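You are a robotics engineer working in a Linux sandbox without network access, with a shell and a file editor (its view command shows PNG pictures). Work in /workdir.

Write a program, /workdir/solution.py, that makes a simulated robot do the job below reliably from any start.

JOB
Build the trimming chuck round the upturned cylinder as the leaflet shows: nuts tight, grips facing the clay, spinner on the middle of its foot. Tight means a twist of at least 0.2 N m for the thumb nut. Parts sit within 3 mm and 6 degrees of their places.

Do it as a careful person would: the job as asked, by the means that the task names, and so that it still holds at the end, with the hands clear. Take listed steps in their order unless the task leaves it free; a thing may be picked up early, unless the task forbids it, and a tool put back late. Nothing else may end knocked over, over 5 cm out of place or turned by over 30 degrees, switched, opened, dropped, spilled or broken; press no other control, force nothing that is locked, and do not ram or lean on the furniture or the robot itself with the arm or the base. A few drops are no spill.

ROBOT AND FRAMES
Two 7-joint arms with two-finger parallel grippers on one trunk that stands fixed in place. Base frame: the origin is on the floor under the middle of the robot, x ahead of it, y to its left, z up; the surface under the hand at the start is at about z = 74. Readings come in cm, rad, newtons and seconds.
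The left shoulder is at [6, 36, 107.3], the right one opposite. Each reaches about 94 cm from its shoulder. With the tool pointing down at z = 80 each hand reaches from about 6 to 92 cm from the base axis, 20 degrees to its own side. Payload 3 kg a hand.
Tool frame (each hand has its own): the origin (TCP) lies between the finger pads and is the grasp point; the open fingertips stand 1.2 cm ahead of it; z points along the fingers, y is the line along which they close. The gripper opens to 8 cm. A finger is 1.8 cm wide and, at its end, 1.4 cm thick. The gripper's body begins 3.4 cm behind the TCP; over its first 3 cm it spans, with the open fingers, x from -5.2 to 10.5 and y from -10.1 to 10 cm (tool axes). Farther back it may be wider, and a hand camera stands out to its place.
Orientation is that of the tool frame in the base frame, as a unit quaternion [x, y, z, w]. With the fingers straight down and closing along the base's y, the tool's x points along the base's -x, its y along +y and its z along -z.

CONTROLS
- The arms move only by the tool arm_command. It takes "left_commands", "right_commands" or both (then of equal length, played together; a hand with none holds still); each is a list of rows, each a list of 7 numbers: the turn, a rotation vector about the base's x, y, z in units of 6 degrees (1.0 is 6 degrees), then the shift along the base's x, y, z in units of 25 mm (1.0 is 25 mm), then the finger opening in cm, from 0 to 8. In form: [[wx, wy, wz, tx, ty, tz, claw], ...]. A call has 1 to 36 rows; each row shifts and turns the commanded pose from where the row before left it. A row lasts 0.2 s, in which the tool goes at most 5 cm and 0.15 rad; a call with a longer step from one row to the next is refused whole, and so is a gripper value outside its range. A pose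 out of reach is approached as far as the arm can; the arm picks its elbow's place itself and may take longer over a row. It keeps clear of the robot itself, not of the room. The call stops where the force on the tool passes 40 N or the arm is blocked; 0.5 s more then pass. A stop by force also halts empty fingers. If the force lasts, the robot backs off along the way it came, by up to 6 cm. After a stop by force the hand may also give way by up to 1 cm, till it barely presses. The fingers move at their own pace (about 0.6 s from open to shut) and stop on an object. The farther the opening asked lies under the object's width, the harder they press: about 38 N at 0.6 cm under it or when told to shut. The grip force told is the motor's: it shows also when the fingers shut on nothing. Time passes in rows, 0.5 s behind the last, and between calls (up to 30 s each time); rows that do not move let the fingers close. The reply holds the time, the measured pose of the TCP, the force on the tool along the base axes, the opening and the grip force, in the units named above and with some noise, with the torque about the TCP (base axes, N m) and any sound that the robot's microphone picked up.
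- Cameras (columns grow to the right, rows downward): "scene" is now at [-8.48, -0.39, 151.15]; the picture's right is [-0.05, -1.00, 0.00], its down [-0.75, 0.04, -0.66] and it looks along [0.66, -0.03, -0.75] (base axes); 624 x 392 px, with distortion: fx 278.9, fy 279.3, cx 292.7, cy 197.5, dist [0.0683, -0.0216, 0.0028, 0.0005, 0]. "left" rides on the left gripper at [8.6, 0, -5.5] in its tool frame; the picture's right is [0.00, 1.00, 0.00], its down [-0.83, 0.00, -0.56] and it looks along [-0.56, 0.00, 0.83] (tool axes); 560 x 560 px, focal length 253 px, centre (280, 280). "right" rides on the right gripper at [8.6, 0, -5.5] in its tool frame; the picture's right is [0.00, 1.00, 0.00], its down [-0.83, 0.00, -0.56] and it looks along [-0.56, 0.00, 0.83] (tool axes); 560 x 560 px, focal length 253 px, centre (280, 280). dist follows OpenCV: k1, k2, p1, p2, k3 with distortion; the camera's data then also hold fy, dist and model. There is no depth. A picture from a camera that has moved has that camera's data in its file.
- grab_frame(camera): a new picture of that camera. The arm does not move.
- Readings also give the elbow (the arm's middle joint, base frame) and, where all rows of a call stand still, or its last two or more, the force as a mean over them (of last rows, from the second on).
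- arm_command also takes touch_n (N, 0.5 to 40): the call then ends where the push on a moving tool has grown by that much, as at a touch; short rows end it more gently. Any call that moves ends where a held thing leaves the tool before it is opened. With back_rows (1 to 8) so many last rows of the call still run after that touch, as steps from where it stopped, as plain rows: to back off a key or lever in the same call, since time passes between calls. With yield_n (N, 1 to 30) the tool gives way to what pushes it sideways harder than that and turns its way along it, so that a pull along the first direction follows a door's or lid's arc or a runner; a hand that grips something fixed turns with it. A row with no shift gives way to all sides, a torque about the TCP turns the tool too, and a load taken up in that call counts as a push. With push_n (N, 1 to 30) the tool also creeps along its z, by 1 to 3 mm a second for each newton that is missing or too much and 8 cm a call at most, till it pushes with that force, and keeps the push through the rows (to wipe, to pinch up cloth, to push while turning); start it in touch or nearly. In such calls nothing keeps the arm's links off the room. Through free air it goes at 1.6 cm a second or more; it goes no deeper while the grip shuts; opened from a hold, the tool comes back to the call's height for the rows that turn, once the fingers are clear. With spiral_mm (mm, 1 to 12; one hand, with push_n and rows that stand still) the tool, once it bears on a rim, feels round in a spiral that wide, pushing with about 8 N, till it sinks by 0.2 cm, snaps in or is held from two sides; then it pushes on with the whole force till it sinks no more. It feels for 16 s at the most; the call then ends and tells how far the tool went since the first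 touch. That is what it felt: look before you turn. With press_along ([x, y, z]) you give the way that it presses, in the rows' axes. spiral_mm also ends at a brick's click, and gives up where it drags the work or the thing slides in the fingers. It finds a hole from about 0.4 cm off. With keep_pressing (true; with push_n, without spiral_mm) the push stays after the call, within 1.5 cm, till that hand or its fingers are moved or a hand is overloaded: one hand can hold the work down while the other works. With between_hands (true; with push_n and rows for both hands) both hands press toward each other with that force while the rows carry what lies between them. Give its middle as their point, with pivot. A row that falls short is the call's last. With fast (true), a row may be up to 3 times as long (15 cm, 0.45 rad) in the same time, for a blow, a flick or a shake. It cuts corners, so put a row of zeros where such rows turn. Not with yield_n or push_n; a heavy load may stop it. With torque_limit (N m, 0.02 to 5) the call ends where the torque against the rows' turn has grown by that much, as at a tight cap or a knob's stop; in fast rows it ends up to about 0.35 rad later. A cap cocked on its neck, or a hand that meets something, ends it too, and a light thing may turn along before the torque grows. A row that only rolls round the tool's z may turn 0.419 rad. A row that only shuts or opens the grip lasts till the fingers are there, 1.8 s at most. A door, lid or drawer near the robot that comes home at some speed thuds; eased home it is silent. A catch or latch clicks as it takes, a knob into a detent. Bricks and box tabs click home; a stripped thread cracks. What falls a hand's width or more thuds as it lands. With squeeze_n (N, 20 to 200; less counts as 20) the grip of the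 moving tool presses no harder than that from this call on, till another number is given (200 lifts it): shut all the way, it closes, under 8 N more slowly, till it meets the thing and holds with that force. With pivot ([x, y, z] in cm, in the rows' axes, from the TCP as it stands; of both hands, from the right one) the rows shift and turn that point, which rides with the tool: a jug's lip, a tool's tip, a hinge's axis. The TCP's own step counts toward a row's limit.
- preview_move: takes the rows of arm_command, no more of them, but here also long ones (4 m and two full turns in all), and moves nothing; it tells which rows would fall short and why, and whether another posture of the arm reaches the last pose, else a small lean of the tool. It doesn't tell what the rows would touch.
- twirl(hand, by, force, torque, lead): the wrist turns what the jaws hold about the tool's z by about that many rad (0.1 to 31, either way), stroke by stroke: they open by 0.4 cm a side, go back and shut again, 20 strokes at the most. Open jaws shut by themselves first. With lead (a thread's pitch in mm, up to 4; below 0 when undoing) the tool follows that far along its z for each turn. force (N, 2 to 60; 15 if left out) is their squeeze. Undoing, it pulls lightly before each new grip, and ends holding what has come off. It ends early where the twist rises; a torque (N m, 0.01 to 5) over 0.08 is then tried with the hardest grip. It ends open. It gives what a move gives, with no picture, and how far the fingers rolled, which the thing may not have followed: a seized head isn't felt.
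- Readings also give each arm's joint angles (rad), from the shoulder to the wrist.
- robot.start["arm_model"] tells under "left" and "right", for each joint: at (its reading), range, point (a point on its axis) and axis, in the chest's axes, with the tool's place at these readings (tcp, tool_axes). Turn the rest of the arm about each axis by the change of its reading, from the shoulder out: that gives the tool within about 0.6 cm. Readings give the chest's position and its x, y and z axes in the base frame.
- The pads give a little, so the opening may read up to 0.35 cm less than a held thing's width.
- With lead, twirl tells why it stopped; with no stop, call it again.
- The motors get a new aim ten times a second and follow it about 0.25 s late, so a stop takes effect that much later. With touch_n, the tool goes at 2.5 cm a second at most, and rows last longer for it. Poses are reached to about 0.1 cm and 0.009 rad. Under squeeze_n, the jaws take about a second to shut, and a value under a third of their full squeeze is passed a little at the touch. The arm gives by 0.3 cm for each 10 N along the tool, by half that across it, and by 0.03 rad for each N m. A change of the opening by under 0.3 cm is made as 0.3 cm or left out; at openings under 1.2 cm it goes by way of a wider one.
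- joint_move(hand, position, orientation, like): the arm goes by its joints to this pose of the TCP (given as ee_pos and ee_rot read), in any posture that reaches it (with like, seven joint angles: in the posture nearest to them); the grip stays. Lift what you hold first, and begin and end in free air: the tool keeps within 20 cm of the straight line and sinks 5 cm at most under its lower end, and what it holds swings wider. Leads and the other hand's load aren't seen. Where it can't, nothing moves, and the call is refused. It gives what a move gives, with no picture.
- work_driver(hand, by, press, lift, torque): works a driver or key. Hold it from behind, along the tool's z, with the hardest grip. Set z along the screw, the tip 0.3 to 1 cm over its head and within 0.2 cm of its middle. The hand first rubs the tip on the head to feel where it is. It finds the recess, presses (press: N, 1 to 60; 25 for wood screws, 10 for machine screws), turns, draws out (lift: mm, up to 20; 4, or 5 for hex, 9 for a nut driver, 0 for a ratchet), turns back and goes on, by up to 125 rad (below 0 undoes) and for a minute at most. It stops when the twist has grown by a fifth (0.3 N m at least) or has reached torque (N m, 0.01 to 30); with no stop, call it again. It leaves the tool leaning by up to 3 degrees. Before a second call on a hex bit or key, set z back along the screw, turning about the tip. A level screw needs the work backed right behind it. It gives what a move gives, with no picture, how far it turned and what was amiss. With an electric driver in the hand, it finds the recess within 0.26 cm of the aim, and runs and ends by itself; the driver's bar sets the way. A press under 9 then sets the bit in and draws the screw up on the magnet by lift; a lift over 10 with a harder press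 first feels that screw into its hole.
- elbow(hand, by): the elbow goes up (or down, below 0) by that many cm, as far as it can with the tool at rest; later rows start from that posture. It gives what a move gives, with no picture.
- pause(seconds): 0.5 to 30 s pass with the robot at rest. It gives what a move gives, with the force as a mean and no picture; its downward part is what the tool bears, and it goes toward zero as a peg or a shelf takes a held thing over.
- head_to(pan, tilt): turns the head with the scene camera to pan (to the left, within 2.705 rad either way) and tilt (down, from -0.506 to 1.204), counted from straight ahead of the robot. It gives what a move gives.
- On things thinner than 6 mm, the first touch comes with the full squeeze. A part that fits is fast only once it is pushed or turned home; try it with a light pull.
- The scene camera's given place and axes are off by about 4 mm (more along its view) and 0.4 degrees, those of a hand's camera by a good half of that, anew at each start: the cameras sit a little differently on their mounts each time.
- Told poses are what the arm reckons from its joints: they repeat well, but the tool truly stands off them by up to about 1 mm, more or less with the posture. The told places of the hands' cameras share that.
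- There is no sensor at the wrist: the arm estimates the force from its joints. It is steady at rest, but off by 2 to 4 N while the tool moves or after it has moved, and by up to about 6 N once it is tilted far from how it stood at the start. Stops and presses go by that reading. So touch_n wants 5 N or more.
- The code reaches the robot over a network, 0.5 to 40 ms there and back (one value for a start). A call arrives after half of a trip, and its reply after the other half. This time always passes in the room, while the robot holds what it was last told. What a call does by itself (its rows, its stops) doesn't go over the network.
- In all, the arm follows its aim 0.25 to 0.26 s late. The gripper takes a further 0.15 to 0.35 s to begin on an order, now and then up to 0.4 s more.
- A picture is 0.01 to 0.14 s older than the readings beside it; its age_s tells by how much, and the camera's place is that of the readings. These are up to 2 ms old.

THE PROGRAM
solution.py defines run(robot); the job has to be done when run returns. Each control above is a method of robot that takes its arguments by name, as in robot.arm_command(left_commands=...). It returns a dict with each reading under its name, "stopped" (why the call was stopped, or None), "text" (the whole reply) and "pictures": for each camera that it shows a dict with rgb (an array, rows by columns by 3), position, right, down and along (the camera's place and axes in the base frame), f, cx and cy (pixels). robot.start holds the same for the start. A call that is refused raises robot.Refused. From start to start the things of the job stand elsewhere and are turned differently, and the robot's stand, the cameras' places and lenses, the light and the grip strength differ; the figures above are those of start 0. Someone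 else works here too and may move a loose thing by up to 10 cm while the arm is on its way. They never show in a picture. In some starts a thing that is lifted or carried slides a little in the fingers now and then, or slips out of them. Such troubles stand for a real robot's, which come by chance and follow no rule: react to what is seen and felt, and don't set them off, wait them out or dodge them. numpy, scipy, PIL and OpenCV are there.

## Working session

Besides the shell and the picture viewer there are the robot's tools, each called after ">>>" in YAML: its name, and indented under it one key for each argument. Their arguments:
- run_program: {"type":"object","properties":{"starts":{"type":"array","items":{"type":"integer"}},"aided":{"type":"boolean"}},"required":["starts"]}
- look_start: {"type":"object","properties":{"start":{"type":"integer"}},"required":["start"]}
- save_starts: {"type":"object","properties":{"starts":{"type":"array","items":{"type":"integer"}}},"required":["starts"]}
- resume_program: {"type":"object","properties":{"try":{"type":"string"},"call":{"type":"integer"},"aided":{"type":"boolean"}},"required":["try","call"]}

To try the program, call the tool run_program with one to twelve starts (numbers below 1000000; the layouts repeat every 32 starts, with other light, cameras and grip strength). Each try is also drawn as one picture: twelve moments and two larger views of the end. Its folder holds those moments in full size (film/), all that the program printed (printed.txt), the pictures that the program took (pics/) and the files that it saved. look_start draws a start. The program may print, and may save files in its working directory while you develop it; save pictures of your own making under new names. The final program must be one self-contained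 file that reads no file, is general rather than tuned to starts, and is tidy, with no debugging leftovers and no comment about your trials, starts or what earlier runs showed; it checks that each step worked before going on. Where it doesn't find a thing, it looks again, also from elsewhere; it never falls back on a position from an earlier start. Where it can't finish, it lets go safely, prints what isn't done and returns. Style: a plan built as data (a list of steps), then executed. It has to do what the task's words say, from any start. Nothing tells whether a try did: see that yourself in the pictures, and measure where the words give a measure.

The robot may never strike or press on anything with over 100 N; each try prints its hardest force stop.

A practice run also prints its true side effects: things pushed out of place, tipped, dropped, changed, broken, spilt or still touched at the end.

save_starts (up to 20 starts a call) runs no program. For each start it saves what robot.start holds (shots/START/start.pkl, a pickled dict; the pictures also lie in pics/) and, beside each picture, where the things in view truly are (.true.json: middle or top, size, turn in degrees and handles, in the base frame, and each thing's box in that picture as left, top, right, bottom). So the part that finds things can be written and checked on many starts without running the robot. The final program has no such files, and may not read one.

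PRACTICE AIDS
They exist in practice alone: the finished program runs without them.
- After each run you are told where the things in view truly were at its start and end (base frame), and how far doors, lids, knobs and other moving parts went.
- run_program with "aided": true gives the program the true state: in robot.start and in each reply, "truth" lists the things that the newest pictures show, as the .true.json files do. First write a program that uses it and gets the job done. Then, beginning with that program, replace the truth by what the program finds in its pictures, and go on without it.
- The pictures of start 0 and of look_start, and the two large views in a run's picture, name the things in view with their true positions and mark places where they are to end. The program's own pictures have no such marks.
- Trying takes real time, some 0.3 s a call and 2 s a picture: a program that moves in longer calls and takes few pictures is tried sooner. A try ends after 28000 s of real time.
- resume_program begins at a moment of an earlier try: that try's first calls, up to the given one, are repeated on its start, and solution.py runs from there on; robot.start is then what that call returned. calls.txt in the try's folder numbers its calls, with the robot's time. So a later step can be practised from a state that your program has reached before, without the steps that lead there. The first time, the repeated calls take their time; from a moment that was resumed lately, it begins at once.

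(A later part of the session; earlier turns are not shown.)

```bash
cd /workdir && ls && cat build.sh && wc -l src/*.py && cat src/10_geometry.py src/20_things.py
```

```text
__pycache__
base.py
build.sh
c1.py
c2.py
c3.py
dev.py
drag_exp.txt
ed.py
exp2.txt
flip_exp.txt
lg.sh
m1.py
m2.py
m3.py
mont.py
mounts.pkl
p1.py
pics
planner_fishing.bak
q5.npy
runs
shots
solution.py
src
start0
t1.py
t10.py
t11.py
t12.py
t13.py
t14.py
t15.py
t16.py
t2.py
t3.py
t4.py
t5.py
t6.py
t7.py
t8.py
t9.py
tab.py
u1.py
u2.py
u3.py
u4.py
u5.py
u6.py
u7.py
u8.py
u9.py
v
w1.py
w2.py
w3.py
w4.py
w5.py
w6.py
w7.py
w8.py
x1.py
x2.py
x3.py
x4.py
x5.py
y1.py
y10.py
y11.py
y2.py
y3.py
y4.py
y5.py
y6.py
y7.py
y8.py
y9.py
z1.py
z2.py
z3.py
z4.py
z5.py
#!/bin/bash
# ./build.sh [limit]  -> development build
cd /workdir; for f in src/[0-9]*.py; do cat $f; echo; done > solution.py
[ -n "$1" ] && echo "PLAN = $1" >> solution.py
python3 -m py_compile solution.py && wc -l solution.py
  206 src/10_geometry.py
  119 src/20_things.py
  288 src/30_vision.py
  290 src/40_world.py
  138 src/50_arm.py
  312 src/60_planner.py
   28 src/70_plan.py
  526 src/80_job.py
   45 src/90_dev.py
 1952 total
"""Build the trimming chuck round the upturned cylinder, in the order of the leaflet.

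The hand cameras find every part by fitting its shape to the edges in their pictures.  Each
step of PLAN then takes a part (by way of the table if it has to be turned over or handed to
the other arm), measures how it sits in the fingers, sets it in by touch and looks whether it
is home.  Lengths are in cm and angles in degrees; poses are 4 x 4 matrices.
"""
import contextlib
import copy
import functools
import itertools
from collections import namedtuple

import cv2
import numpy as np
from scipy import ndimage
from scipy.spatial import ConvexHull
from scipy.spatial.transform import Rotation

# ------------------------------------------------------------------------------- geometry

X, Y, Z = np.eye(3)


def turn(axis, degrees):
    return spin(np.multiply.outer(degrees, axis))


def rotvec(R):
    return Rotation.from_matrix(R).as_rotvec(degrees=True)


def spin(vector):
    return Rotation.from_rotvec(vector, degrees=True).as_matrix()


def pose(R=np.eye(3), p=(0, 0, 0)):
    T = np.zeros(np.broadcast_shapes(np.shape(R)[:-2], np.shape(p)[:-1]) + (4, 4))
    T[..., :3, :3], T[..., :3, 3], T[..., 3, 3] = R, p, 1
    return T


def inverse(T):
    return np.linalg.inv(T)


def shifted(T, by):
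    return pose(T[..., :3, :3], T[..., :3, 3] + by)


def apart(A, B):
    """Distance and angle between poses."""
    cosine = ((A[..., :3, :3] * B[..., :3, :3]).sum((-1, -2)) - 1) / 2
    return norm(A[..., :3, 3] - B[..., :3, 3]), np.degrees(np.arccos(np.clip(cosine, -1, 1)))


def close(A, B, distance, degrees):
    gap, twist = apart(A, B)
    return (gap < distance) & (twist < degrees)


def apply(T, points):
    return np.asarray(points) @ T[:3, :3].T + T[:3, 3]


def norm(v):
    return np.linalg.norm(v, axis=-1)


def unit(v):
    return v / np.maximum(norm(v), 1e-9)[..., None]


def dot(a, b):
    return (a * b).sum(-1)


def angle(a, b):
    return np.degrees(np.arccos(np.clip(dot(unit(a), unit(b)), -1, 1)))


def bearing(v):
    return np.degrees(np.arctan2(v[1], v[0]))


def wrap(degrees, period=360):
    return (degrees + period / 2) % period - period / 2


def align(a, b):
    """The least rotation that takes direction a to direction b."""
    return turn(unit(np.cross(a, b)), angle(a, b))


def lattice(*axes):
    return np.stack(np.meshgrid(*axes, indexing='ij'), -1).reshape(-1, len(axes)).astype(float)


def span(half, step):
    return np.arange(-round(half / step), round(half / step) + 1) * step


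def circle(radius, z, sides=36, x=0.0, phase=0.0):
    a = np.radians(phase) + np.arange(sides) * 2 * np.pi / sides
    return np.c_[x + radius * np.cos(a), radius * np.sin(a), np.full(sides, z)]


def square(side, z, x=0.0):
    return circle(side / np.sqrt(2), z, 4, x, 45)


class Solid:
    """The convex hull of some points.  berth is the least and the wished distance of a hand from it."""

    def __init__(self, *points, berth=(0.08, 0.6)):
        points, self.berth = np.vstack(points), berth
        hull = ConvexHull(points)
        self.corners = points[hull.vertices]
        self.planes = np.unique(hull.equations.round(5), axis=0)
        self.centre = (self.corners.min(0) + self.corners.max(0)) / 2
        self.radius = norm(self.corners - self.centre).max()
        normals = hull.equations[:, :3]
        self.edges = [(*points[np.intersect1d(hull.simplices[i], hull.simplices[j])], normals[i], normals[j])
                      for i, near in enumerate(hull.neighbors) for j in near
                      if j > i and normals[i] @ normals[j] < 0.99999]
        self.facets = list(zip(points[hull.simplices], normals))

    def at(self, T):
        """A copy in pose T, good for distances and sight lines."""
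        other = copy.copy(self)
        normals = self.planes[:, :3] @ T[:3, :3].T
        other.planes = np.c_[normals, self.planes[:, 3] - normals @ T[:3, 3]]
        other.corners, other.centre = apply(T, self.corners), apply(T, self.centre)
        return other

    def distance(self, points):
        return np.transpose(points @ self.planes[:, :3].T + self.planes[:, 3]).copy().max(0)

    def hides(self, eye, points, grown=0.0):
        """Which sight lines from the eye to the points pass through this solid."""
        gap = self.planes[:, :3] @ eye + self.planes[:, 3] - grown
        rate = self.planes[:, :3] @ (points - eye).T + 1e-12
        t = -gap[:, None] / rate
        return np.where(rate < 0, t, 0).max(0, initial=0) < np.where(rate > 0, t, 1).min(0, initial=1)

    def surface(self, step):
        """Points about a step apart all over the solid, with their normals."""
        rows = []
        for (a, b, c), normal in self.facets:
            n = int(1.5 * max(norm(b - a), norm(c - a), norm(c - b)) / step) + 1
            uv = lattice(range(n + 1), range(n + 1)) / n
            points = a + uv[uv.sum(1) < 1.001] @ [b - a, c - a]
            rows.append(np.c_[points, np.tile(normal, (len(points), 1))])
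        rows = np.vstack([np.c_[self.corners, unit(self.corners - self.centre)]] + rows)
        return rows[np.unique((rows[:, :3] / step).round(), axis=0, return_index=True)[1]]


def box(xs, ys, zs, **options):
    return Solid(lattice(xs, ys, zs), **options)


def prism(radius, low, high, sides=36, x=0.0, phase=0.0):
    return Solid(circle(radius, low, sides, x, phase), circle(radius, high, sides, x, phase))


SMOOTH, CREASE, HOLE, LINE = range(4)


class Shape:
    """What a thing looks like: convex solids, a colour, and marks on its level faces.

    A mark is (outline, sort, side): a dark HOLE or a thin dark LINE, on a face that looks up
    (side 1) or down (side -1).  What lies within the solid bare lacks the colour.  Steel mirrors
    its surroundings, so only the face that is turned up stands out.
    """

    def __init__(self, solids, colour=None, marks=(), step=0.25, marks_only=False, bare=None):
        self.solids, self.colour = solids, colour
        self.corners = np.vstack([s.corners for s in solids])
        self.radius = norm(self.corners).max()
        lines = [(a, b, n, m, n + m, SMOOTH if n @ m > 0.9 else CREASE)
                 for s in solids for a, b, n, m in s.edges if not marks_only]
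        for outline, sort, side in marks:
            lines += [(a, b, side * Z, side * Z, (a + b) / 2 - outline.mean(0), sort)
                      for a, b in zip(outline, np.roll(outline, 1, 0))]
        rows = []
        for a, b, n, m, out, sort in lines:
            count = max(1, round(norm(b - a) / step))
            rows += [np.r_[a + (b - a) * (k + 0.5) / count, unit(b - a), n, m, unit(out), norm(b - a) / count, sort]
                     for k in range(count)]
        rows = np.array(rows)
        rows = rows[self.distance(rows[:, :3] + 0.03 * rows[:, 12:15] + 0.01 * rows[:, 6:9]) > 0]
        self.rim, self.vectors = rows[:, :3], rows[:, 3:15].reshape(-1, 4, 3)
        self.length, self.sort = rows[:, 15], rows[:, 16].astype(int)
        skin = np.vstack([s.surface(1.6 * step) for s in solids])
        skin = skin[self.distance(skin[:, :3] + 0.03 * skin[:, 3:]) > 0]
        self.skin, self.normals = skin[:, :3], skin[:, 3:]
        self.bare = bare.distance(self.skin) < 0 if bare else np.zeros(len(skin), bool)

    def distance(self, points):
        return np.min([s.distance(points) for s in self.solids], 0)

    def at(self, T):
        return [s.at(T) for s in self.solids]


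# ------------------------------------------------------------- the things and the gripper

TABLE, TABLE_REACH = 74.0, 63
BOARD_HEIGHT = 0.9
PLATE_HEIGHT, PLATE_RADIUS = 2.19, 11.5
STUD_RADIUS, STUD_HEIGHT = 9.4, 3.0
WAYS = (0, 120, -120)
STUDS = circle(STUD_RADIUS, 0, 3)
TABLE_TOP = box((-100, 300), (-300, 300), (0, TABLE))

# The plate's origin is the middle of its top, and its x runs through a stud and through a
# corner of the forty-sided rings that are engraved on it.
DISC = prism(PLATE_RADIUS, -PLATE_HEIGHT, 0, 48)
WAY = [prism(0.3, 0, STUD_HEIGHT, 20, STUD_RADIUS)] + [box((4.5, 10.7), (y - 0.25, y + 0.25), (0, 0.38))
                                                      for y in (1.63, -1.63)]
PLATE = Shape([DISC] + [Solid(s.corners @ turn(Z, a).T) for a in WAYS for s in WAY], step=0.5)
RINGS = Shape([DISC], None, [(circle(r, 0, 40), LINE, 1) for r in np.arange(4.49, 11, 1.5)], 0.35, marks_only=True)
BOARD = Shape([box((-13.5, 13.5), (-10.5, 10.5), (-BOARD_HEIGHT, 0))], 'wood', step=1.0)
RACK = box((8.5, 11.5), (-8.6, 8.6), (0, 1.8))
PEGS = [box((-9.9, -9.1), (y - 0.4, y + 0.4), (0, 0.9)) for y in (-6.5, 0, 6.5)]
ROD_SLOTS = [pose(p=(10, y, 3)) for y in (-6.5, 0, 6.5)]
LEAFLET = Shape([Solid(lattice((-9.7, 9.7), (-21, 21), [0]), lattice([0], (-21, 21), [26.6]), berth=(0.7, 2))],
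                step=1.5)

SLIDER = Shape([box((-3.35, 3.35), (-1.275, 1.275), (-0.9, 0.9))], 'blue',
               [(outline, HOLE, side) for side in (1, -1)
                for outline in (circle(0.45, 0.9 * side, 12, 2.0), square(1.44, 0.9 * side, -1.98))])
NUT = Shape([prism(1.287, -0.38, 0.74, 10), prism(0.85, -0.74, -0.38, 24)], 'yellow',
            [(circle(0.34, 0.74, 12), HOLE, 1), (circle(0.34, -0.74, 12), HOLE, -1)], step=0.2)
CUSHION = Shape([prism(2.865, -0.45, 0.45)], 'black')
ROD = Shape([box((-0.6, 0.6), (-0.6, 0.6), (-3, 3))], 'steel', step=0.15)
CHAMFER = 0.11  # round a rod's ends; the one that faces the camera is as bright as the top
CYLINDER = Shape([Solid(circle(2.69, -4.22), circle(2.69, 3.74), circle(2.5, 4.22))], 'clay',
                 [(circle(2.25, -4.22, 30), HOLE, -1)], step=0.4)
GRIP = Shape([box((-0.46, 1.9), (-1.18, 1.18), (-0.98, 0.98)),
              Solid(lattice((-0.46, -1.34), (-0.9, 0.9), (-0.97, 0.97)), lattice([-1.9], (-0.9, 0.9), (-0.47, 0.47)))],
             'red', [(square(1.5, -0.98, 0.72), HOLE, -1)], step=0.2)
SPINNER = Shape([prism(1.87, -0.67, 0.52), prism(0.91, 0.52, 0.7, 24)], 'yellow', bare=prism(0.6, 0.6, 0.8))

DOWN = np.diag([-1.0, 1.0, -1.0])
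CAMERA_MOUNT = pose(turn(Y, -34.23) @ turn(Z, 90), (8.57, 0, -5.46))
FINGER = [box((-0.9, 0.9), (0, 1.4), (-0.9, 1.2)),
          Solid(lattice((-0.9, 0.9), (0.7, 1.6), [-0.6]), lattice((-1.1, 1.1), (1.2, 2.8), [-3.4]))]
PALM = Solid(lattice((-1.9, 1.9), (-10.1, 10.1), [-3.4]), lattice((-3.2, 3.2), (-10.3, 10.3), [-10]))
BODY = [prism(4.5, -22, -10, 12), PALM, box((-5.2, -3), (-1.7, 1.7), (-8.2, -4.6)),
        Solid(apply(CAMERA_MOUNT, lattice((-1.2, 1.2), (-1.2, 1.2), (-2.6, -0.2)))),
        Solid(lattice([3], (-0.6, 0.6), (-9, -10.2)), lattice([9], (-0.6, 0.6), (-6.4, -7.6)))]


def finger_solids(width):
    return [s.at(pose(R) @ pose(p=width / 2 * Y)) for s in FINGER for R in (np.eye(3), turn(Z, 180))]


# A way to take a part: the line along which the fingers close, the part's width there, the
# points to close on, how far below them the fingertips may go, and whether the hold is good
# enough to mount the part with it.
Jaw = namedtuple('Jaw', 'axis width centres depths exact')


class Kind:
    """A kind of part.

    turns are its symmetries, rests the ways it can lie, and a match over clear counts as seeing
    it.  It is squeezed with squeeze newtons, slides travel cm into its place under at most push newtons, and is let go gap cm
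    above its seat.  Set down within settle degrees of a rest, it comes to lie in that rest.
    """

    def __init__(self, name, count, shape, jaws, sides=1, flips=False, rests=(), doubts=None, clear=0.35,
                 squeeze=40, travel=0.0, push=6, gap=0.0, short=0.25, settle=20):
        self.name, self.count, self.shape, self.jaws, self.clear = name, count, shape, jaws, clear
        self.squeeze, self.travel, self.push = squeeze, travel, push
        self.gap, self.short, self.settle = gap, short, settle
        self.turns = np.array([pose(turn(Z, 360 * k / sides) @ turn(X, over))
                               for over in (0, 180)[:1 + flips] for k in range(sides)])
        self.rests = [np.eye(3)] + [turn(axis, degrees) for axis, degrees in rests]
        self.doubts = doubts or [0] + [0.1] * len(rests)
        self.ups = np.array([self.turns[:, :3, :3] @ rest[2] for rest in self.rests])
        self.orientations = [[] for _ in self.rests]
        for (rest, kept), yaw in itertools.product(zip(self.rests, self.orientations), range(0, 360, 12)):
            T = pose(turn(Z, yaw) @ rest)
            if all(apart(self.twin(T, pose(R)), pose(R))[1] > 7 for R in kept):
                kept.append(T[:3, :3])

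    def height(self, R):
        """How high the middle is when the part lies on a level surface, turned by R."""
        return -(self.shape.corners @ R[2]).min()

    def twin(self, T, like):
        """Of the poses that look the same as T, the one that is nearest to another."""
        twins = T @ self.turns
        return twins[apart(twins, like)[1].argmin()]

    def lying(self, T):
        """The number of the rest that a pose is nearest to, and the way that is up in that rest."""
        ups = self.ups @ T[:3, :3].T
        rest, twin = np.unravel_index(ups[..., 2].argmax(), ups.shape[:2])
        return rest, ups[rest, twin]


SIDE, OTHER_SIDE, OVER, BACK = (X, 90), (X, -90), (X, 180), (Y, 90)
KINDS = {kind.name: kind for kind in [
    Kind('slider', 3, SLIDER, flips=True, rests=[SIDE], travel=3.0, jaws=[
        Jaw(Y, 2.6, [(0, 0, 0), (-1.2, 0, 0), (1.2, 0, 0), (-2.4, 0, 0), (2.4, 0, 0)], (0.3, 0), True),
        Jaw(X, 6.8, [(0, 0, 0)], (0.5, 0.1), False), Jaw(Z, 1.8, [(0, 0, 0), (-2, 0, 0), (2, 0, 0)], (0.2,), False)]),
    Kind('nut', 3, NUT, clear=0.4, sides=10, rests=[SIDE, OVER], travel=0.65, settle=25, jaws=[
        Jaw(Y, 2.5, [(0, 0, 0.18)], (0.6, 0.35, 0.1), True), Jaw(Z, 1.5, [(0, 0, 0)], (0.6, 0.1), False)]),
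    Kind('cushion', 1, CUSHION, clear=0.3, sides=24, flips=True, rests=[SIDE], squeeze=20, travel=0.35, gap=0.3, jaws=[
        Jaw(Y, 5.76, [(0, 0, 0), (0.5, 0, 0), (-0.5, 0, 0)], (0.22, 0.05), True)]),
    Kind('rod', 3, ROD, clear=0.25, sides=4, flips=True, rests=[SIDE], doubts=(0.2, 0), travel=1.8, short=0.9, settle=4, jaws=[
        Jaw(Y, 1.2, [(0, 0, 2.0)], (1.2, 0.3), True)]),
    Kind('cylinder', 1, CYLINDER, clear=0.2, sides=24, rests=[SIDE, OVER], doubts=(0, 0.03, 0.03), squeeze=20, short=0.5, settle=4, jaws=[
        Jaw(Y, 5.4, [(0, 0, 2.6), (0, 0, 1.0)], (1.2,), True), Jaw(Y, 5.4, [(0, 0, -2.6)], (1.2,), False)]),
    Kind('grip', 3, GRIP, rests=[SIDE, OTHER_SIDE, BACK, OVER], doubts=(0, 0.03, 0.03, 0.03, 0.03), travel=1.4, push=24, jaws=[
        Jaw(Y, 2.4, [(0.7, 0, 0), (1.1, 0, 0)], (0.55, 0.3, 0.05), True),
        Jaw(X, 3.8, [(0, 0, 0)], (0.6, 0.2), False), Jaw(Z, 2.0, [(0.7, 0, 0)], (0.6, 0.1), False)]),
    Kind('spinner', 1, SPINNER, sides=24, rests=[SIDE, OVER], short=0.5, settle=12, jaws=[
        Jaw(Y, 3.74, [(0, 0, -0.07)], (0.33, 0.1), True)]),
]}
```

```bash
cd /workdir && cat src/80_job.py
```

```text
# ------------------------------------------------------------------------------- the work

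SURVEY = {'left': [(46, 22, 102), (72, 22, 100), (72, 45, 100), (48, 48, 102)],
          'right': [(46, -5, 102), (70, -8, 100), (72, -35, 100), (46, -35, 102)]}
ELBOW_ROOM = 20
HELD = (0.5, 0.05, 0.5, 1, 10, 1)
SEATED = (0.3, 0.3, 0.05, 1, 1, 10)
SLID = (0.002, 0.002, 0.5, 0.01, 0.01, 0.01)


class Job:
    """Carries out the steps of the plan, checking each and recovering from mishaps."""

    def __init__(self, robot):
        self.robot, self.world = robot, World()
        self.arms = [Arm(robot, 'right'), Arm(robot, 'left')]
        self.planner = Planner(self.world, self.arms)
        self.first_plate, self.lost, self.blocked = None, None, 0
        self.survey_shifts = itertools.cycle([(0, 0, 0), (-4, 4, 3), (-2, -4, -3)])
        self.rest()

    def rest(self):
        reply = self.robot.pause(seconds=0.5)
        for arm in self.arms:
            arm.read(reply)

    def travel(self, arm, goal):
        """Take an arm to a pose, with the other arm out of its way."""
        for other in self.arms:
            if other is not arm:
                self.park(other)
        self.planner.shunned.append(goal)
        self.move(arm, goal)
        self.planner.shunned.pop()

    def park(self, arm):
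        if not close(arm.tool, arm.parking, 2, 10):
            self.move(arm, arm.parking)

    def move(self, arm, goal):
        """Follow a clear way to a pose, with the elbow drawn up first if it would swing near a wall."""
        elbow = arm.elbow + (goal - arm.tool)[1, 3] / 2 * Y
        if any(wall.distance(elbow) < ELBOW_ROOM for wall in self.world.walls):
            with contextlib.suppress(self.robot.Refused):
                before = arm.elbow
                arm.read(self.robot.elbow(hand=arm.name, by=10))
                note('elbow', before, arm.elbow)
        arm.follow(self.planner.route(arm, goal))

    def look_at(self, point, distance, without=(), avoid=(), arms=None):
        """Take a picture of a point from a free place.  Returns the arm and its view."""
        cost, tool, arm = min(((*self.planner.lookout(arm, point, distance, without, avoid), arm)
                               for arm in arms or self.arms), key=first)
        if tool is None:
            raise Trouble('there is no place to look from')
        arm.opening = 8
        self.travel(arm, tool)
        return arm, arm.look()

    # ---- finding things

    def survey(self):
        """Look over the table, calibrate both cameras on the plate, and find all parts."""
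        world, views = self.world, []
        elsewhere = next(self.survey_shifts)
        for arm in self.arms:
            arm.go(arm.parking, 4)
        for arm in self.arms:
            for point in SURVEY[arm.name]:
                arm.go(pose(DOWN, np.add(point, elsewhere)), 4)
                views.append(arm.look())
            arm.go(arm.parking, 4)
        world.find_fixtures(views)
        room = min(wall.distance(self.arms[0].parking[:3, 3]) for wall in world.walls)
        self.arms[0].parking = shifted(self.arms[0].parking, -np.clip(room - 20, 0, 13) * Y)
        for arm in self.arms:
            near = []
            for _ in range(4):
                near.append(self.look_at(world.plate[:3, 3], 14, avoid=[view.tool for view in near], arms=[arm])[1])
            world.set_plate(calibrate(arm.camera, fit(PLATE, world.plate, near, world.clutter(), LEVEL), near))
            views += near
            note('mount', arm.name, arm.camera.mount[:3, 3], rotvec(arm.camera.mount[:3, :3]), T=world.plate)
        world.find_boards(views)
        self.first_plate = world.plate
        world.parts = [Part(KINDS['rod'], slot) for slot in world.slots]
        for name in ('cylinder', 'slider', 'grip', 'cushion', 'nut', 'spinner'):
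            world.search(KINDS[name], views)
        note('survey', len(world.parts))
        return True

    def seek(self, kind, near):
        """Look for the missing parts of a kind: around a point first, then all over the table."""
        middle, views = self.world.plate[:3, 3], []
        everywhere = lattice((44, 66, 88), middle[1] + span(48, 16), [TABLE])
        around = near * [1, 1, 0] + circle(10, TABLE, 4, phase=45)
        for points in ([near], around, *np.array_split(everywhere[np.argsort(norm(everywhere - near))], 3)):
            for point in points:
                point = point * [1, 1, 0] + (self.world.ground(point[None])[0] + 1) * Z
                if min(solid.distance(point) for solid in self.world.walls + [self.world.leaflet]) > 1:
                    with contextlib.suppress(Trouble):
                        views.append(self.look_at(point, 20, avoid=[view.tool for view in views[-1:]])[1])
            if views and not self.world.search(kind, views):
                return
        if not self.world.loose(kind):
            raise Hopeless(f'no {kind.name} can be found')

    def find_plate_again(self):
        views, middle = [], self.world.plate[:3, 3]
        for _ in range(2):
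            views.append(self.look_at(middle, 22, avoid=[view.tool for view in views])[1])
        self.world.find_plate(middle, views)

    def check_on(self, part, views):
        """Measure a loose part anew; if it is gone, look for it and start the step afresh."""
        if not self.world.follow(part, views):
            self.lose(part)

    def lose(self, part):
        self.world.parts.remove(part)
        self.lost = part
        raise Trouble(f'the {part.kind.name} is not where it was')

    # ---- handling parts

    def take(self, part, choose):
        """Look at a part, grasp it as choose() says, and lift it.  Returns the move."""
        arm, view = self.look_at(part.middle, 9, [part])
        views = {arm: [view]}
        self.check_on(part, [view])
        for _ in range(4):
            move = choose()
            if move is None:
                raise Trouble(f'the {part.kind.name} cannot be taken')
            arm, before = move.arm, part.T
            note('move', part.kind.name, arm.name, move.final, round(move.cost, 1), 'lean', round(lean(move.pick)),
                 move.final and round(lean(move.place)), 'open', move.opening)
            arm.opening = max(move.opening, 6)
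            self.travel(arm, backed(move.pick, 5))
            views.setdefault(arm, []).append(arm.look())
            self.check_on(part, views[arm][-2:])
            if close(before, part.T, 0.25, 4):
                break
        pick, held = part.T @ inverse(before) @ move.pick, move.held
        self.planner.shunned.append(pick)
        arm.straddle(pick, move.opening, backed(pick, 4))
        arm.set_fingers(0, squeeze_n=part.kind.squeeze)
        note('gripped', round(arm.width, 2), arm.force)
        if arm.width < 0.3:
            self.lose(part)
        if move.width + 0.35 <= arm.width < move.opening - 0.5 and apart(pick @ held, part.T)[1] > 8:
            held = inverse(pick) @ part.T  # taken askew, it has not turned into line
        elif not -0.6 < arm.width - move.width < 0.35:
            raise Trouble(f'the fingers did not close on the {part.kind.name} as they should')
        self.planner.shunned.pop()
        self.world.parts.remove(part)
        view = arm.look()
        drift = (inverse(view.tool) @ pick @ held - held)[:3, 3] * [1, 0, 1]
        self.lost, arm.load, arm.load_width = part, Part(part.kind, shifted(held, drift)), arm.width
        self.record_load(arm, view)
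        arm.go(raised(arm.tool, 4.5), 1)
        return move

    def record_load(self, arm, view):
        """Note how a part looks that has just been grasped and is known to lie as planned, or nearly."""
        load, screens = arm.load, self.world.screens()
        planned = view.tool @ load.T
        seen = fit(load.kind.shape, planned, [view], screens, HELD, view.tool[:3, :3])
        good, fair = (match(load.kind.shape, T, [view], screens) or -1 for T in (seen, planned))
        note('record', round(good, 2), round(fair, 2), (seen - planned)[:3, 3] @ view.tool[:3, :3], rotvec(seen[:3, :3] @ planned[:3, :3].T) @ view.tool[:3, :3], T=planned)
        if good > load.kind.clear:
            load.seen = inverse(view.tool) @ seen
            load.T = shifted(load.T, (load.seen - load.T)[1, 3] * Y)
            if good > max(fair + 0.2, 0.68) and not close(seen, planned, 0.7, 4):
                load.T = load.seen

    def measure_load(self, arm, view):
        """Follow the load if it has turned in the fingers or slid along them since it was last seen.

        One picture tells little about the distance, so what looks like a slide across the fingers
        is taken back along the line of sight.
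        """
        load, axes = arm.load, view.tool[:3, :3]
        shape, before = load.kind.shape, view.tool @ load.seen
        slides = before[:3, 3] + np.outer(np.arange(0, shape.radius, 0.1), axes[:, 2])
        slid = pose(before[:3, :3], slides[sweep(shape, before[:3, :3], slides, [view]).argmax()])
        guesses = [before] + [fit(shape, T, [view], (), sigma, axes) for T in (before, slid) for sigma in (SLID, HELD)]
        goods = np.array([match(shape, T, [view]) or -1 for T in guesses])
        seen = inverse(view.tool) @ guesses[(goods - [0, 0.08, 0.25, 0.2, 0.33]).argmax()]
        note('load', goods, (seen - load.seen)[:3, 3], rotvec(seen[:3, :3] @ load.seen[:3, :3].T), T=view.tool @ seen @ inverse(load.seen) @ load.T)
        if goods.max() < 0.15 and shape.colour in ('blue', 'red', 'yellow'):
            raise Trouble(f'the {load.kind.name} sits badly in the fingers')
        change, sight = seen @ inverse(load.seen), seen[:3, 3] - CAMERA_MOUNT[:3, 3]
        load.T, load.seen = shifted(change, -sight * change[0, 3] / sight[0]) @ load.T, seen

    def let_go(self, arm, rise):
        """Open the fingers a little and leave upward.  Returns the part, loose where it was let go."""
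        part = Part(arm.load.kind, arm.tool @ arm.load.T)
        self.world.parts.append(part)
        arm.load = self.lost = None
        arm.set_fingers(arm.width + 0.9)
        arm.go(raised(arm.tool, rise), 1)
        return part

    def set_down(self, arm):
        """Put the load on a free spot of the table."""
        kind = arm.load.kind
        self.planner.detours += 1
        place = self.planner.setting_down(arm, arm.load, arm.load.T, arm.width)[1]
        if place is None:
            raise Hopeless(f'there is no place to put the {kind.name} down')
        note('set down', round(lean(place)), place[:3, 3])
        self.travel(arm, raised(place, 4))
        arm.settle(raised(place, 4))
        arm.feel(raised(place, -0.1), 6, 0.3)
        part = self.let_go(arm, 5)
        R = align(kind.lying(part.T)[1], Z) @ part.T[:3, :3]
        part.T = pose(R, [*part.T[:2, 3], TABLE + kind.height(R)])

    def insert(self, arm, move, seat):
        """Bring the load over its seat, measure both, and lower it by touch till it is home."""
        kind, world = arm.load.kind, self.world
        seat = seat @ kind.turns[apart(world.plate @ seat @ kind.turns, move.place @ move.held)[1].argmin()]
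        aside = 0.4 * (kind.shape is GRIP) * (world.plate @ seat)[:3, 0]
        self.travel(arm, shifted(move.place, (kind.travel + 3) * Z + aside))
        for attempt in range(3):
            view = arm.look()
            self.measure_load(arm, view)
            world.refit_plate([view], world.clutter() + kind.shape.at(view.tool @ arm.load.T))
            place = self.aim(kind, seat, [view], kind.shape.at(view.tool @ arm.load.T)) @ inverse(arm.load.T)
            if self.planner.placing(arm, arm.load, arm.load.T, raised(place, kind.gap + 0.3), arm.width) == np.inf:
                raise Trouble(f'the {kind.name} has shifted too far in the fingers')
            above = raised(place, kind.travel + 0.4)
            if arm.feel(shifted(above, aside), 10, 0.5):
                raise Trouble(f'the {kind.name} met something on its way down')
            arm.settle(above)
            end = raised(place, kind.gap or -0.25)
            arm.feel(end, 6)
            note('touch', round(arm.tool[2, 3] - place[2, 3], 2), arm.force, (arm.tool - place)[:2, 3])
            if kind.push > 6:
                arm.feel(raised(place, -1), kind.push, 0.1)
                note('push', round(arm.tool[2, 3] - place[2, 3], 2), arm.force)
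                if 0.12 < arm.tool[2, 3] - place[2, 3] < kind.travel - 0.5:
                    arm.feel(raised(place, -1), kind.push + 7, 0.1)
                    note('push again', round(arm.tool[2, 3] - place[2, 3], 2), arm.force)
            if attempt and arm.tool[2, 3] - place[2, 3] > kind.gap + kind.short < kind.travel:
                arm.play([arm.tool], push_n=max(kind.push, 8), spiral_mm=1 + attempt, press_along=[0, 0, -1])
                arm.feel(shifted(arm.tool, (end - arm.tool)[2, 3] * Z), 6)
                note('spiral', round(arm.tool[2, 3] - place[2, 3], 2), arm.force, (arm.tool - place)[:2, 3])
            if -0.6 < arm.tool[2, 3] - place[2, 3] < kind.gap + kind.short:
                arm.play([raised(arm.tool, 0.025 * max(abs(arm.force[2]) - 3, 0))])
                return
            arm.go(raised(place, kind.travel + 3), 1)
        raise Trouble(f'the {kind.name} does not go in')

    def aim(self, kind, seat, views, screens):
        """Where a part has to go.  For the spinner, the cylinder as the views show it counts most."""
        goal = self.world.plate @ seat
        if kind.shape is SPINNER:
            cylinder = next(part for part in self.world.parts if part.kind.shape is CYLINDER)
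            T = fit(CYLINDER, cylinder.T, views, screens + self.world.screens(cylinder), SEATED, slack=0.3)
            note('cylinder', (T - cylinder.T)[:3, 3], T=T)
            goal[:2, 3] += 0.7 * (T - goal)[:2, 3]
        return goal

    def centre(self, arm, part, seat):
        """The fingers centre a part along one line only: pinch it once more where it stands, across that line."""
        hold = self.planner.pinching(arm, part, arm.tool)
        if hold:
            tool, opening = hold
            self.travel(arm, backed(tool, 4))
            view = arm.look()
            self.world.refit_plate([view], self.world.clutter())
            tool = shifted(tool, (self.aim(part.kind, seat, [view], []) - part.T)[:3, 3] * [1, 1, 0])
            T = fit(part.kind.shape, part.T, [view], self.world.screens(part), SEATED, slack=0.3); note('centre', (T - self.aim(part.kind, seat, [view], []))[:3, 3] @ tool[:3, :3], T=T)
            arm.straddle(tool, opening, backed(tool, 2))
            arm.set_fingers(0, squeeze_n=20)
            arm.set_fingers(opening)
            arm.go(raised(arm.tool, 3), 1)

    def is_home(self, part, seat, views):
        """Whether the views show a part on its seat.  If so, it counts as mounted."""
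        kind, screens = part.kind, self.world.screens(part)
        self.world.refit_plate(views, self.world.clutter())
        goal = kind.twin(self.aim(kind, seat, views, []), part.T)
        T = fit(kind.shape, goal, views, screens, SEATED, slack=0.3)
        good = match(kind.shape, T, views, screens) or -1
        note('home', kind.name, round(good, 2), (T - goal)[:3, 3], rotvec(T[:3, :3] @ goal[:3, :3].T), T=T)
        home = good > 0.7 * kind.clear and close(T, goal, 0.22, 4 if len(kind.turns) < 10 else 20)
        part.T, part.seat = T, inverse(self.world.plate) @ T if home else None
        return home

    def clear_way(self, works, keep, near):
        """Move aside one of the loose parts that stand in the way of something; failing that, allow brushing the cloth."""
        def works_without(parts):
            with self.world.lacking(parts):
                return works()

        blockers = sorted((part for part in self.world.loose() if part not in keep),
                          key=lambda part: min(norm(part.middle - point) for point in near))[:7]
        if works_without(blockers):
            for part in blockers[::-1]:
                if works_without([other for other in blockers if other is not part]):
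                    blockers.remove(part)
            for part in filter(self.planner.staging, blockers):
                return self.put_aside(part)
        self.world.cloth, self.planner.shunned, self.blocked = [], [], self.blocked + 1
        raise (Trouble if self.blocked < 4 else Hopeless)('the way is blocked')

    def drag(self, part):
        """Draw a part that no grasp reaches into the open with a fingertip.  Returns whether that can be tried."""
        plan = self.planner.dragging(part)
        if plan:
            arm, opening, tool, shift = plan
            note('drag', arm.name, opening, lean(tool), tool[:3, 1], shift)
            self.planner.shunned.append(tool)
            arm.opening = opening
            self.travel(arm, backed(tool, 5))
            arm.go(raised(tool, 0.8), 1)
            arm.feel(raised(tool, -0.4), 5, 0.1)
            note('pressed', arm.tool[2, 3] - tool[2, 3], arm.force)
            arm.play([arm.tool] * 4 + arm.glide(arm.tool, shifted(arm.tool, shift), 0.3), push_n=7, press_along=[0, 0, -1])
            note('dragged', (arm.tool - tool)[:3, 3], arm.force)
            arm.go(raised(arm.tool, 4), 1)
            part.T = shifted(part.T, (arm.tool - tool)[:3, 3] * [1, 1, 0])
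        return bool(plan)

    def put_aside(self, part):
        self.set_down(self.take(part, lambda: self.planner.staging(part)).arm)

    # ---- the steps

    def draw_plate(self):
        """If a stud is hard to reach, draw the plate a little nearer.  Returns whether nothing is left to do."""
        world, planner = self.world, self.planner
        plan = planner.remoteness(world.plate) > EASY_REACH and planner.towing(self.first_plate)
        if not plan:
            return True
        arm, tool, shift, moved = plan
        note('tow', arm.name, tool[:3, 3], shift, planner.remoteness(world.plate), planner.remoteness(moved), T=moved)
        for part in world.loose():
            if DISC.at(moved).distance(apply(part.T, part.kind.shape.corners)).min() < 1 and planner.staging(part):
                return self.put_aside(part)
        arm.opening, before = 3, world.plate
        self.travel(arm, raised(tool, 5))
        world.refit_plate([arm.look()], world.clutter())
        if arm.feel(shifted(tool, (world.plate - before)[:3, 3]), 8, 0.5):
            raise Trouble('the fingers met something by the stud')
        arm.set_fingers(0, squeeze_n=20)
        note('stud', arm.width, arm.force)
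        if not 0.3 < arm.width < 0.9:
            raise Trouble('the fingers missed the stud')
        arm.go(shifted(arm.tool, shift), 0.3)
        note('towed', arm.tool[:3, 3], arm.force)
        arm.set_fingers(3)
        arm.go(raised(arm.tool, 5), 1)
        world.set_plate(moved)
        self.find_plate_again()
        note('found', planner.remoteness(world.plate), T=world.plate)
        return False

    def mount(self, kind, seat):
        """One attempt to put a part of a kind on its seat.  Returns whether it is there."""
        world, planner = self.world, self.planner
        if not world.loose(kind):
            self.seek(kind, world.plate[:3, 3])
        strays = [part for part in world.loose() if norm((part.T - world.plate)[:2, 3]) < PLATE_RADIUS]
        for part in strays:
            if part.kind is not kind:
                return self.put_aside(part)
        parts = strays or world.loose(kind)
        move = planner.next_move(parts, seat)
        if move is None:
            for part in parts:
                self.check_on(part, [self.look_at(part.middle, 9, [part])[1]])
            move = planner.next_move(parts, seat)
        if move is None and any(map(self.drag, parts)):
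            return False
        if move is None:
            return self.clear_way(lambda: any(map(planner.staging, parts)) or any(map(planner.dragging, parts)),
                                  parts, [part.middle for part in parts])
        part = move.part
        if not move.final and planner.detours > 1 and part.upright and part.middle[0] < 55 and not self.blocked:
            return self.clear_way(lambda: planner.mounting(part, seat), [part], [world.plate[:3, 3], part.middle])
        move = self.take(part, lambda: planner.next_move([part], seat))
        if not move.final:
            return self.set_down(move.arm)
        self.insert(move.arm, move, seat)
        part = self.let_go(move.arm, kind.travel + 3 + 2 * (kind.shape is CYLINDER))
        move.arm.set_fingers(6)
        if kind.shape is SPINNER:
            self.centre(move.arm, part, seat)
        views = [move.arm.look()]
        if not self.is_home(part, seat, views):
            views.append(self.look_at(part.middle, 9, [part], [views[0].tool], [move.arm])[1])
            if not self.is_home(part, seat, views):
                self.check_on(part, views)
        return part.seat is not None

    def gauge(self, arm, nut, seat):
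        """Measure how high a nut stands on its stud and how it is turned."""
        world, view = self.world, arm.look()
        world.refit_plate([view], world.clutter())
        heights = (world.plate @ seat)[:3, 3] + np.outer(np.arange(0, 0.8, 0.1), Z)
        good, T = best_fit(NUT, [(R, heights) for R in nut.kind.orientations[0]], [view], world.screens(nut),
                           (0.02, 0.02, 0.5, 0.5, 0.5, 15), 0.2, 3)
        note('gauge', round(good, 2), (T - world.plate @ seat)[:3, 3], T=T)
        if good < nut.kind.clear:
            raise Trouble('the nut is not seen on its stud')
        nut.T = nut.kind.twin(pose(turn(Z, bearing(T[:, 0])), T[:3, 3]), nut.T)
        nut.seat = inverse(world.plate) @ nut.T

    def turn_nut(self, nut, seat, degrees):
        """Turn a nut with the hardest grip, stroke by stroke.  Returns how far it lagged, up to whole flats."""
        def seated():
            return self.world.plate @ pose(nut.seat[:3, :3], seat[:3, 3])

        def turned(by):
            return seated() @ pose(turn(Z, -by), -NUT_PITCH * by / 360 * Z) @ hold

        if not self.planner.strokes(seated(), degrees):
            self.clear_way(lambda: self.planner.strokes(seated(), degrees), [], [nut.middle])
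            raise Trouble('something stood in the way of the nut')
        _, arm, hold, sweep = self.planner.strokes(seated(), degrees)
        note('strokes', arm.name, round(lean(turned(0))), sweep)
        arm.opening = 6
        self.travel(arm, raised(turned(0), 4))
        self.gauge(arm, nut, seat)
        arm.straddle(turned(0), NUT_OPENING, raised(turned(0), 2))
        count = int(np.ceil(degrees / sweep))
        arc = [turned(by) for by in np.linspace(0, degrees / count, int(degrees / count / 8) + 2)]
        for stroke in range(count):
            if stroke:
                arm.follow(arc[-2::-1])
            arm.set_fingers(0, squeeze_n=200)
            if not 2 < arm.width < 2.8:
                raise Trouble('the fingers missed the nut')
            arm.follow(arc[1:])
            note('stroke', stroke, arm.width, arm.force)
            arm.set_fingers(NUT_OPENING)
        arm.go(raised(arm.tool, 4), 1)
        arm.set_fingers(6)
        before = nut.seat
        self.gauge(arm, nut, seat)
        return (bearing(nut.seat[:, 0]) - bearing(before[:, 0]) + degrees) % 36

    def tighten(self, seat):
        """One attempt to screw a nut down.  Returns whether it is tight.

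        The hardest grip slips over the nut's corners at about 0.4 N m, so a nut that is down and
        stays behind in a last short stroke is tight.
        """
        nut = next((part for part in self.world.parts if part.seat is not None and close(part.seat, seat, 1, 181)), None)
        if nut is None:
            self.mount(KINDS['nut'], raised(seat, NUT_TRAVEL))
            return False
        self.turn_nut(nut, seat, 360 * (max((nut.seat - seat)[2, 3], 0) / NUT_PITCH + 0.5))
        slack = (nut.seat - seat)[2, 3]
        if slack > NUT_TRAVEL - 0.1:
            nut.seat = None
            raise Trouble('the nut has not caught the thread')
        if slack > 0.12:
            return False
        lag = self.turn_nut(nut, seat, 24)
        note('lag', round(lag))
        return 12 < lag < 30

    def recover(self, trouble):
        """Get the hands free and the picture of the table right again after a mishap."""
        self.rest()
        for arm in self.arms:
            if arm.load and arm.width < 0.6 * arm.load_width:
                self.lost.T, arm.load = arm.tool @ arm.load.T, None
            if not arm.load and arm.opening == 0:
                arm.set_fingers(arm.width + 1)
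            if arm.tool[2, 3] < 90:
                arm.play(arm.glide(arm.tool, raised(backed(arm.tool, 1), 5), 1))
            if arm.load:
                self.set_down(arm)
        if isinstance(trouble, Moved):
            self.find_plate_again()
        if self.lost:
            self.seek(self.lost.kind, self.lost.middle)
            self.lost = None

    def carry_out(self, step):
        """Attempt a step till it is done."""
        action, trouble = getattr(self, step.action), None
        self.planner.shunned, self.planner.detours, self.blocked = [], 0, 0
        for _ in range(24):
            try:
                if trouble:
                    self.recover(trouble)
                trouble = None
                if action(*step.arguments):
                    return
            except (Trouble, self.robot.Refused) as error:
                print(f'{step.name}: {error}')
                trouble = error
        raise Hopeless('too many attempts')

    def withdraw(self):
        """Let go of anything held and park both hands."""
        for _ in range(3):
            with contextlib.suppress(Trouble, Hopeless, self.robot.Refused):
                self.lost = None
                if any(arm.load or arm.opening == 0 for arm in self.arms):
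                    self.recover(None)
                for arm in self.arms:
                    self.park(arm)
                return
        for arm in self.arms:
            with contextlib.suppress(Trouble, self.robot.Refused):
                if arm.load:
                    arm.feel(raised(arm.tool, TABLE - arm.tool[2, 3]), 6, 0.4)
                    self.let_go(arm, 10)


def run(robot):
    job, steps = Job(robot), list(PLAN)
    try:
        while steps:
            job.carry_out(steps[0])
            steps.pop(0)
    except Hopeless as error:
        print(f'Stopped: {error}.  Not done: ' + ', '.join(step.name for step in steps))
    job.withdraw()
```

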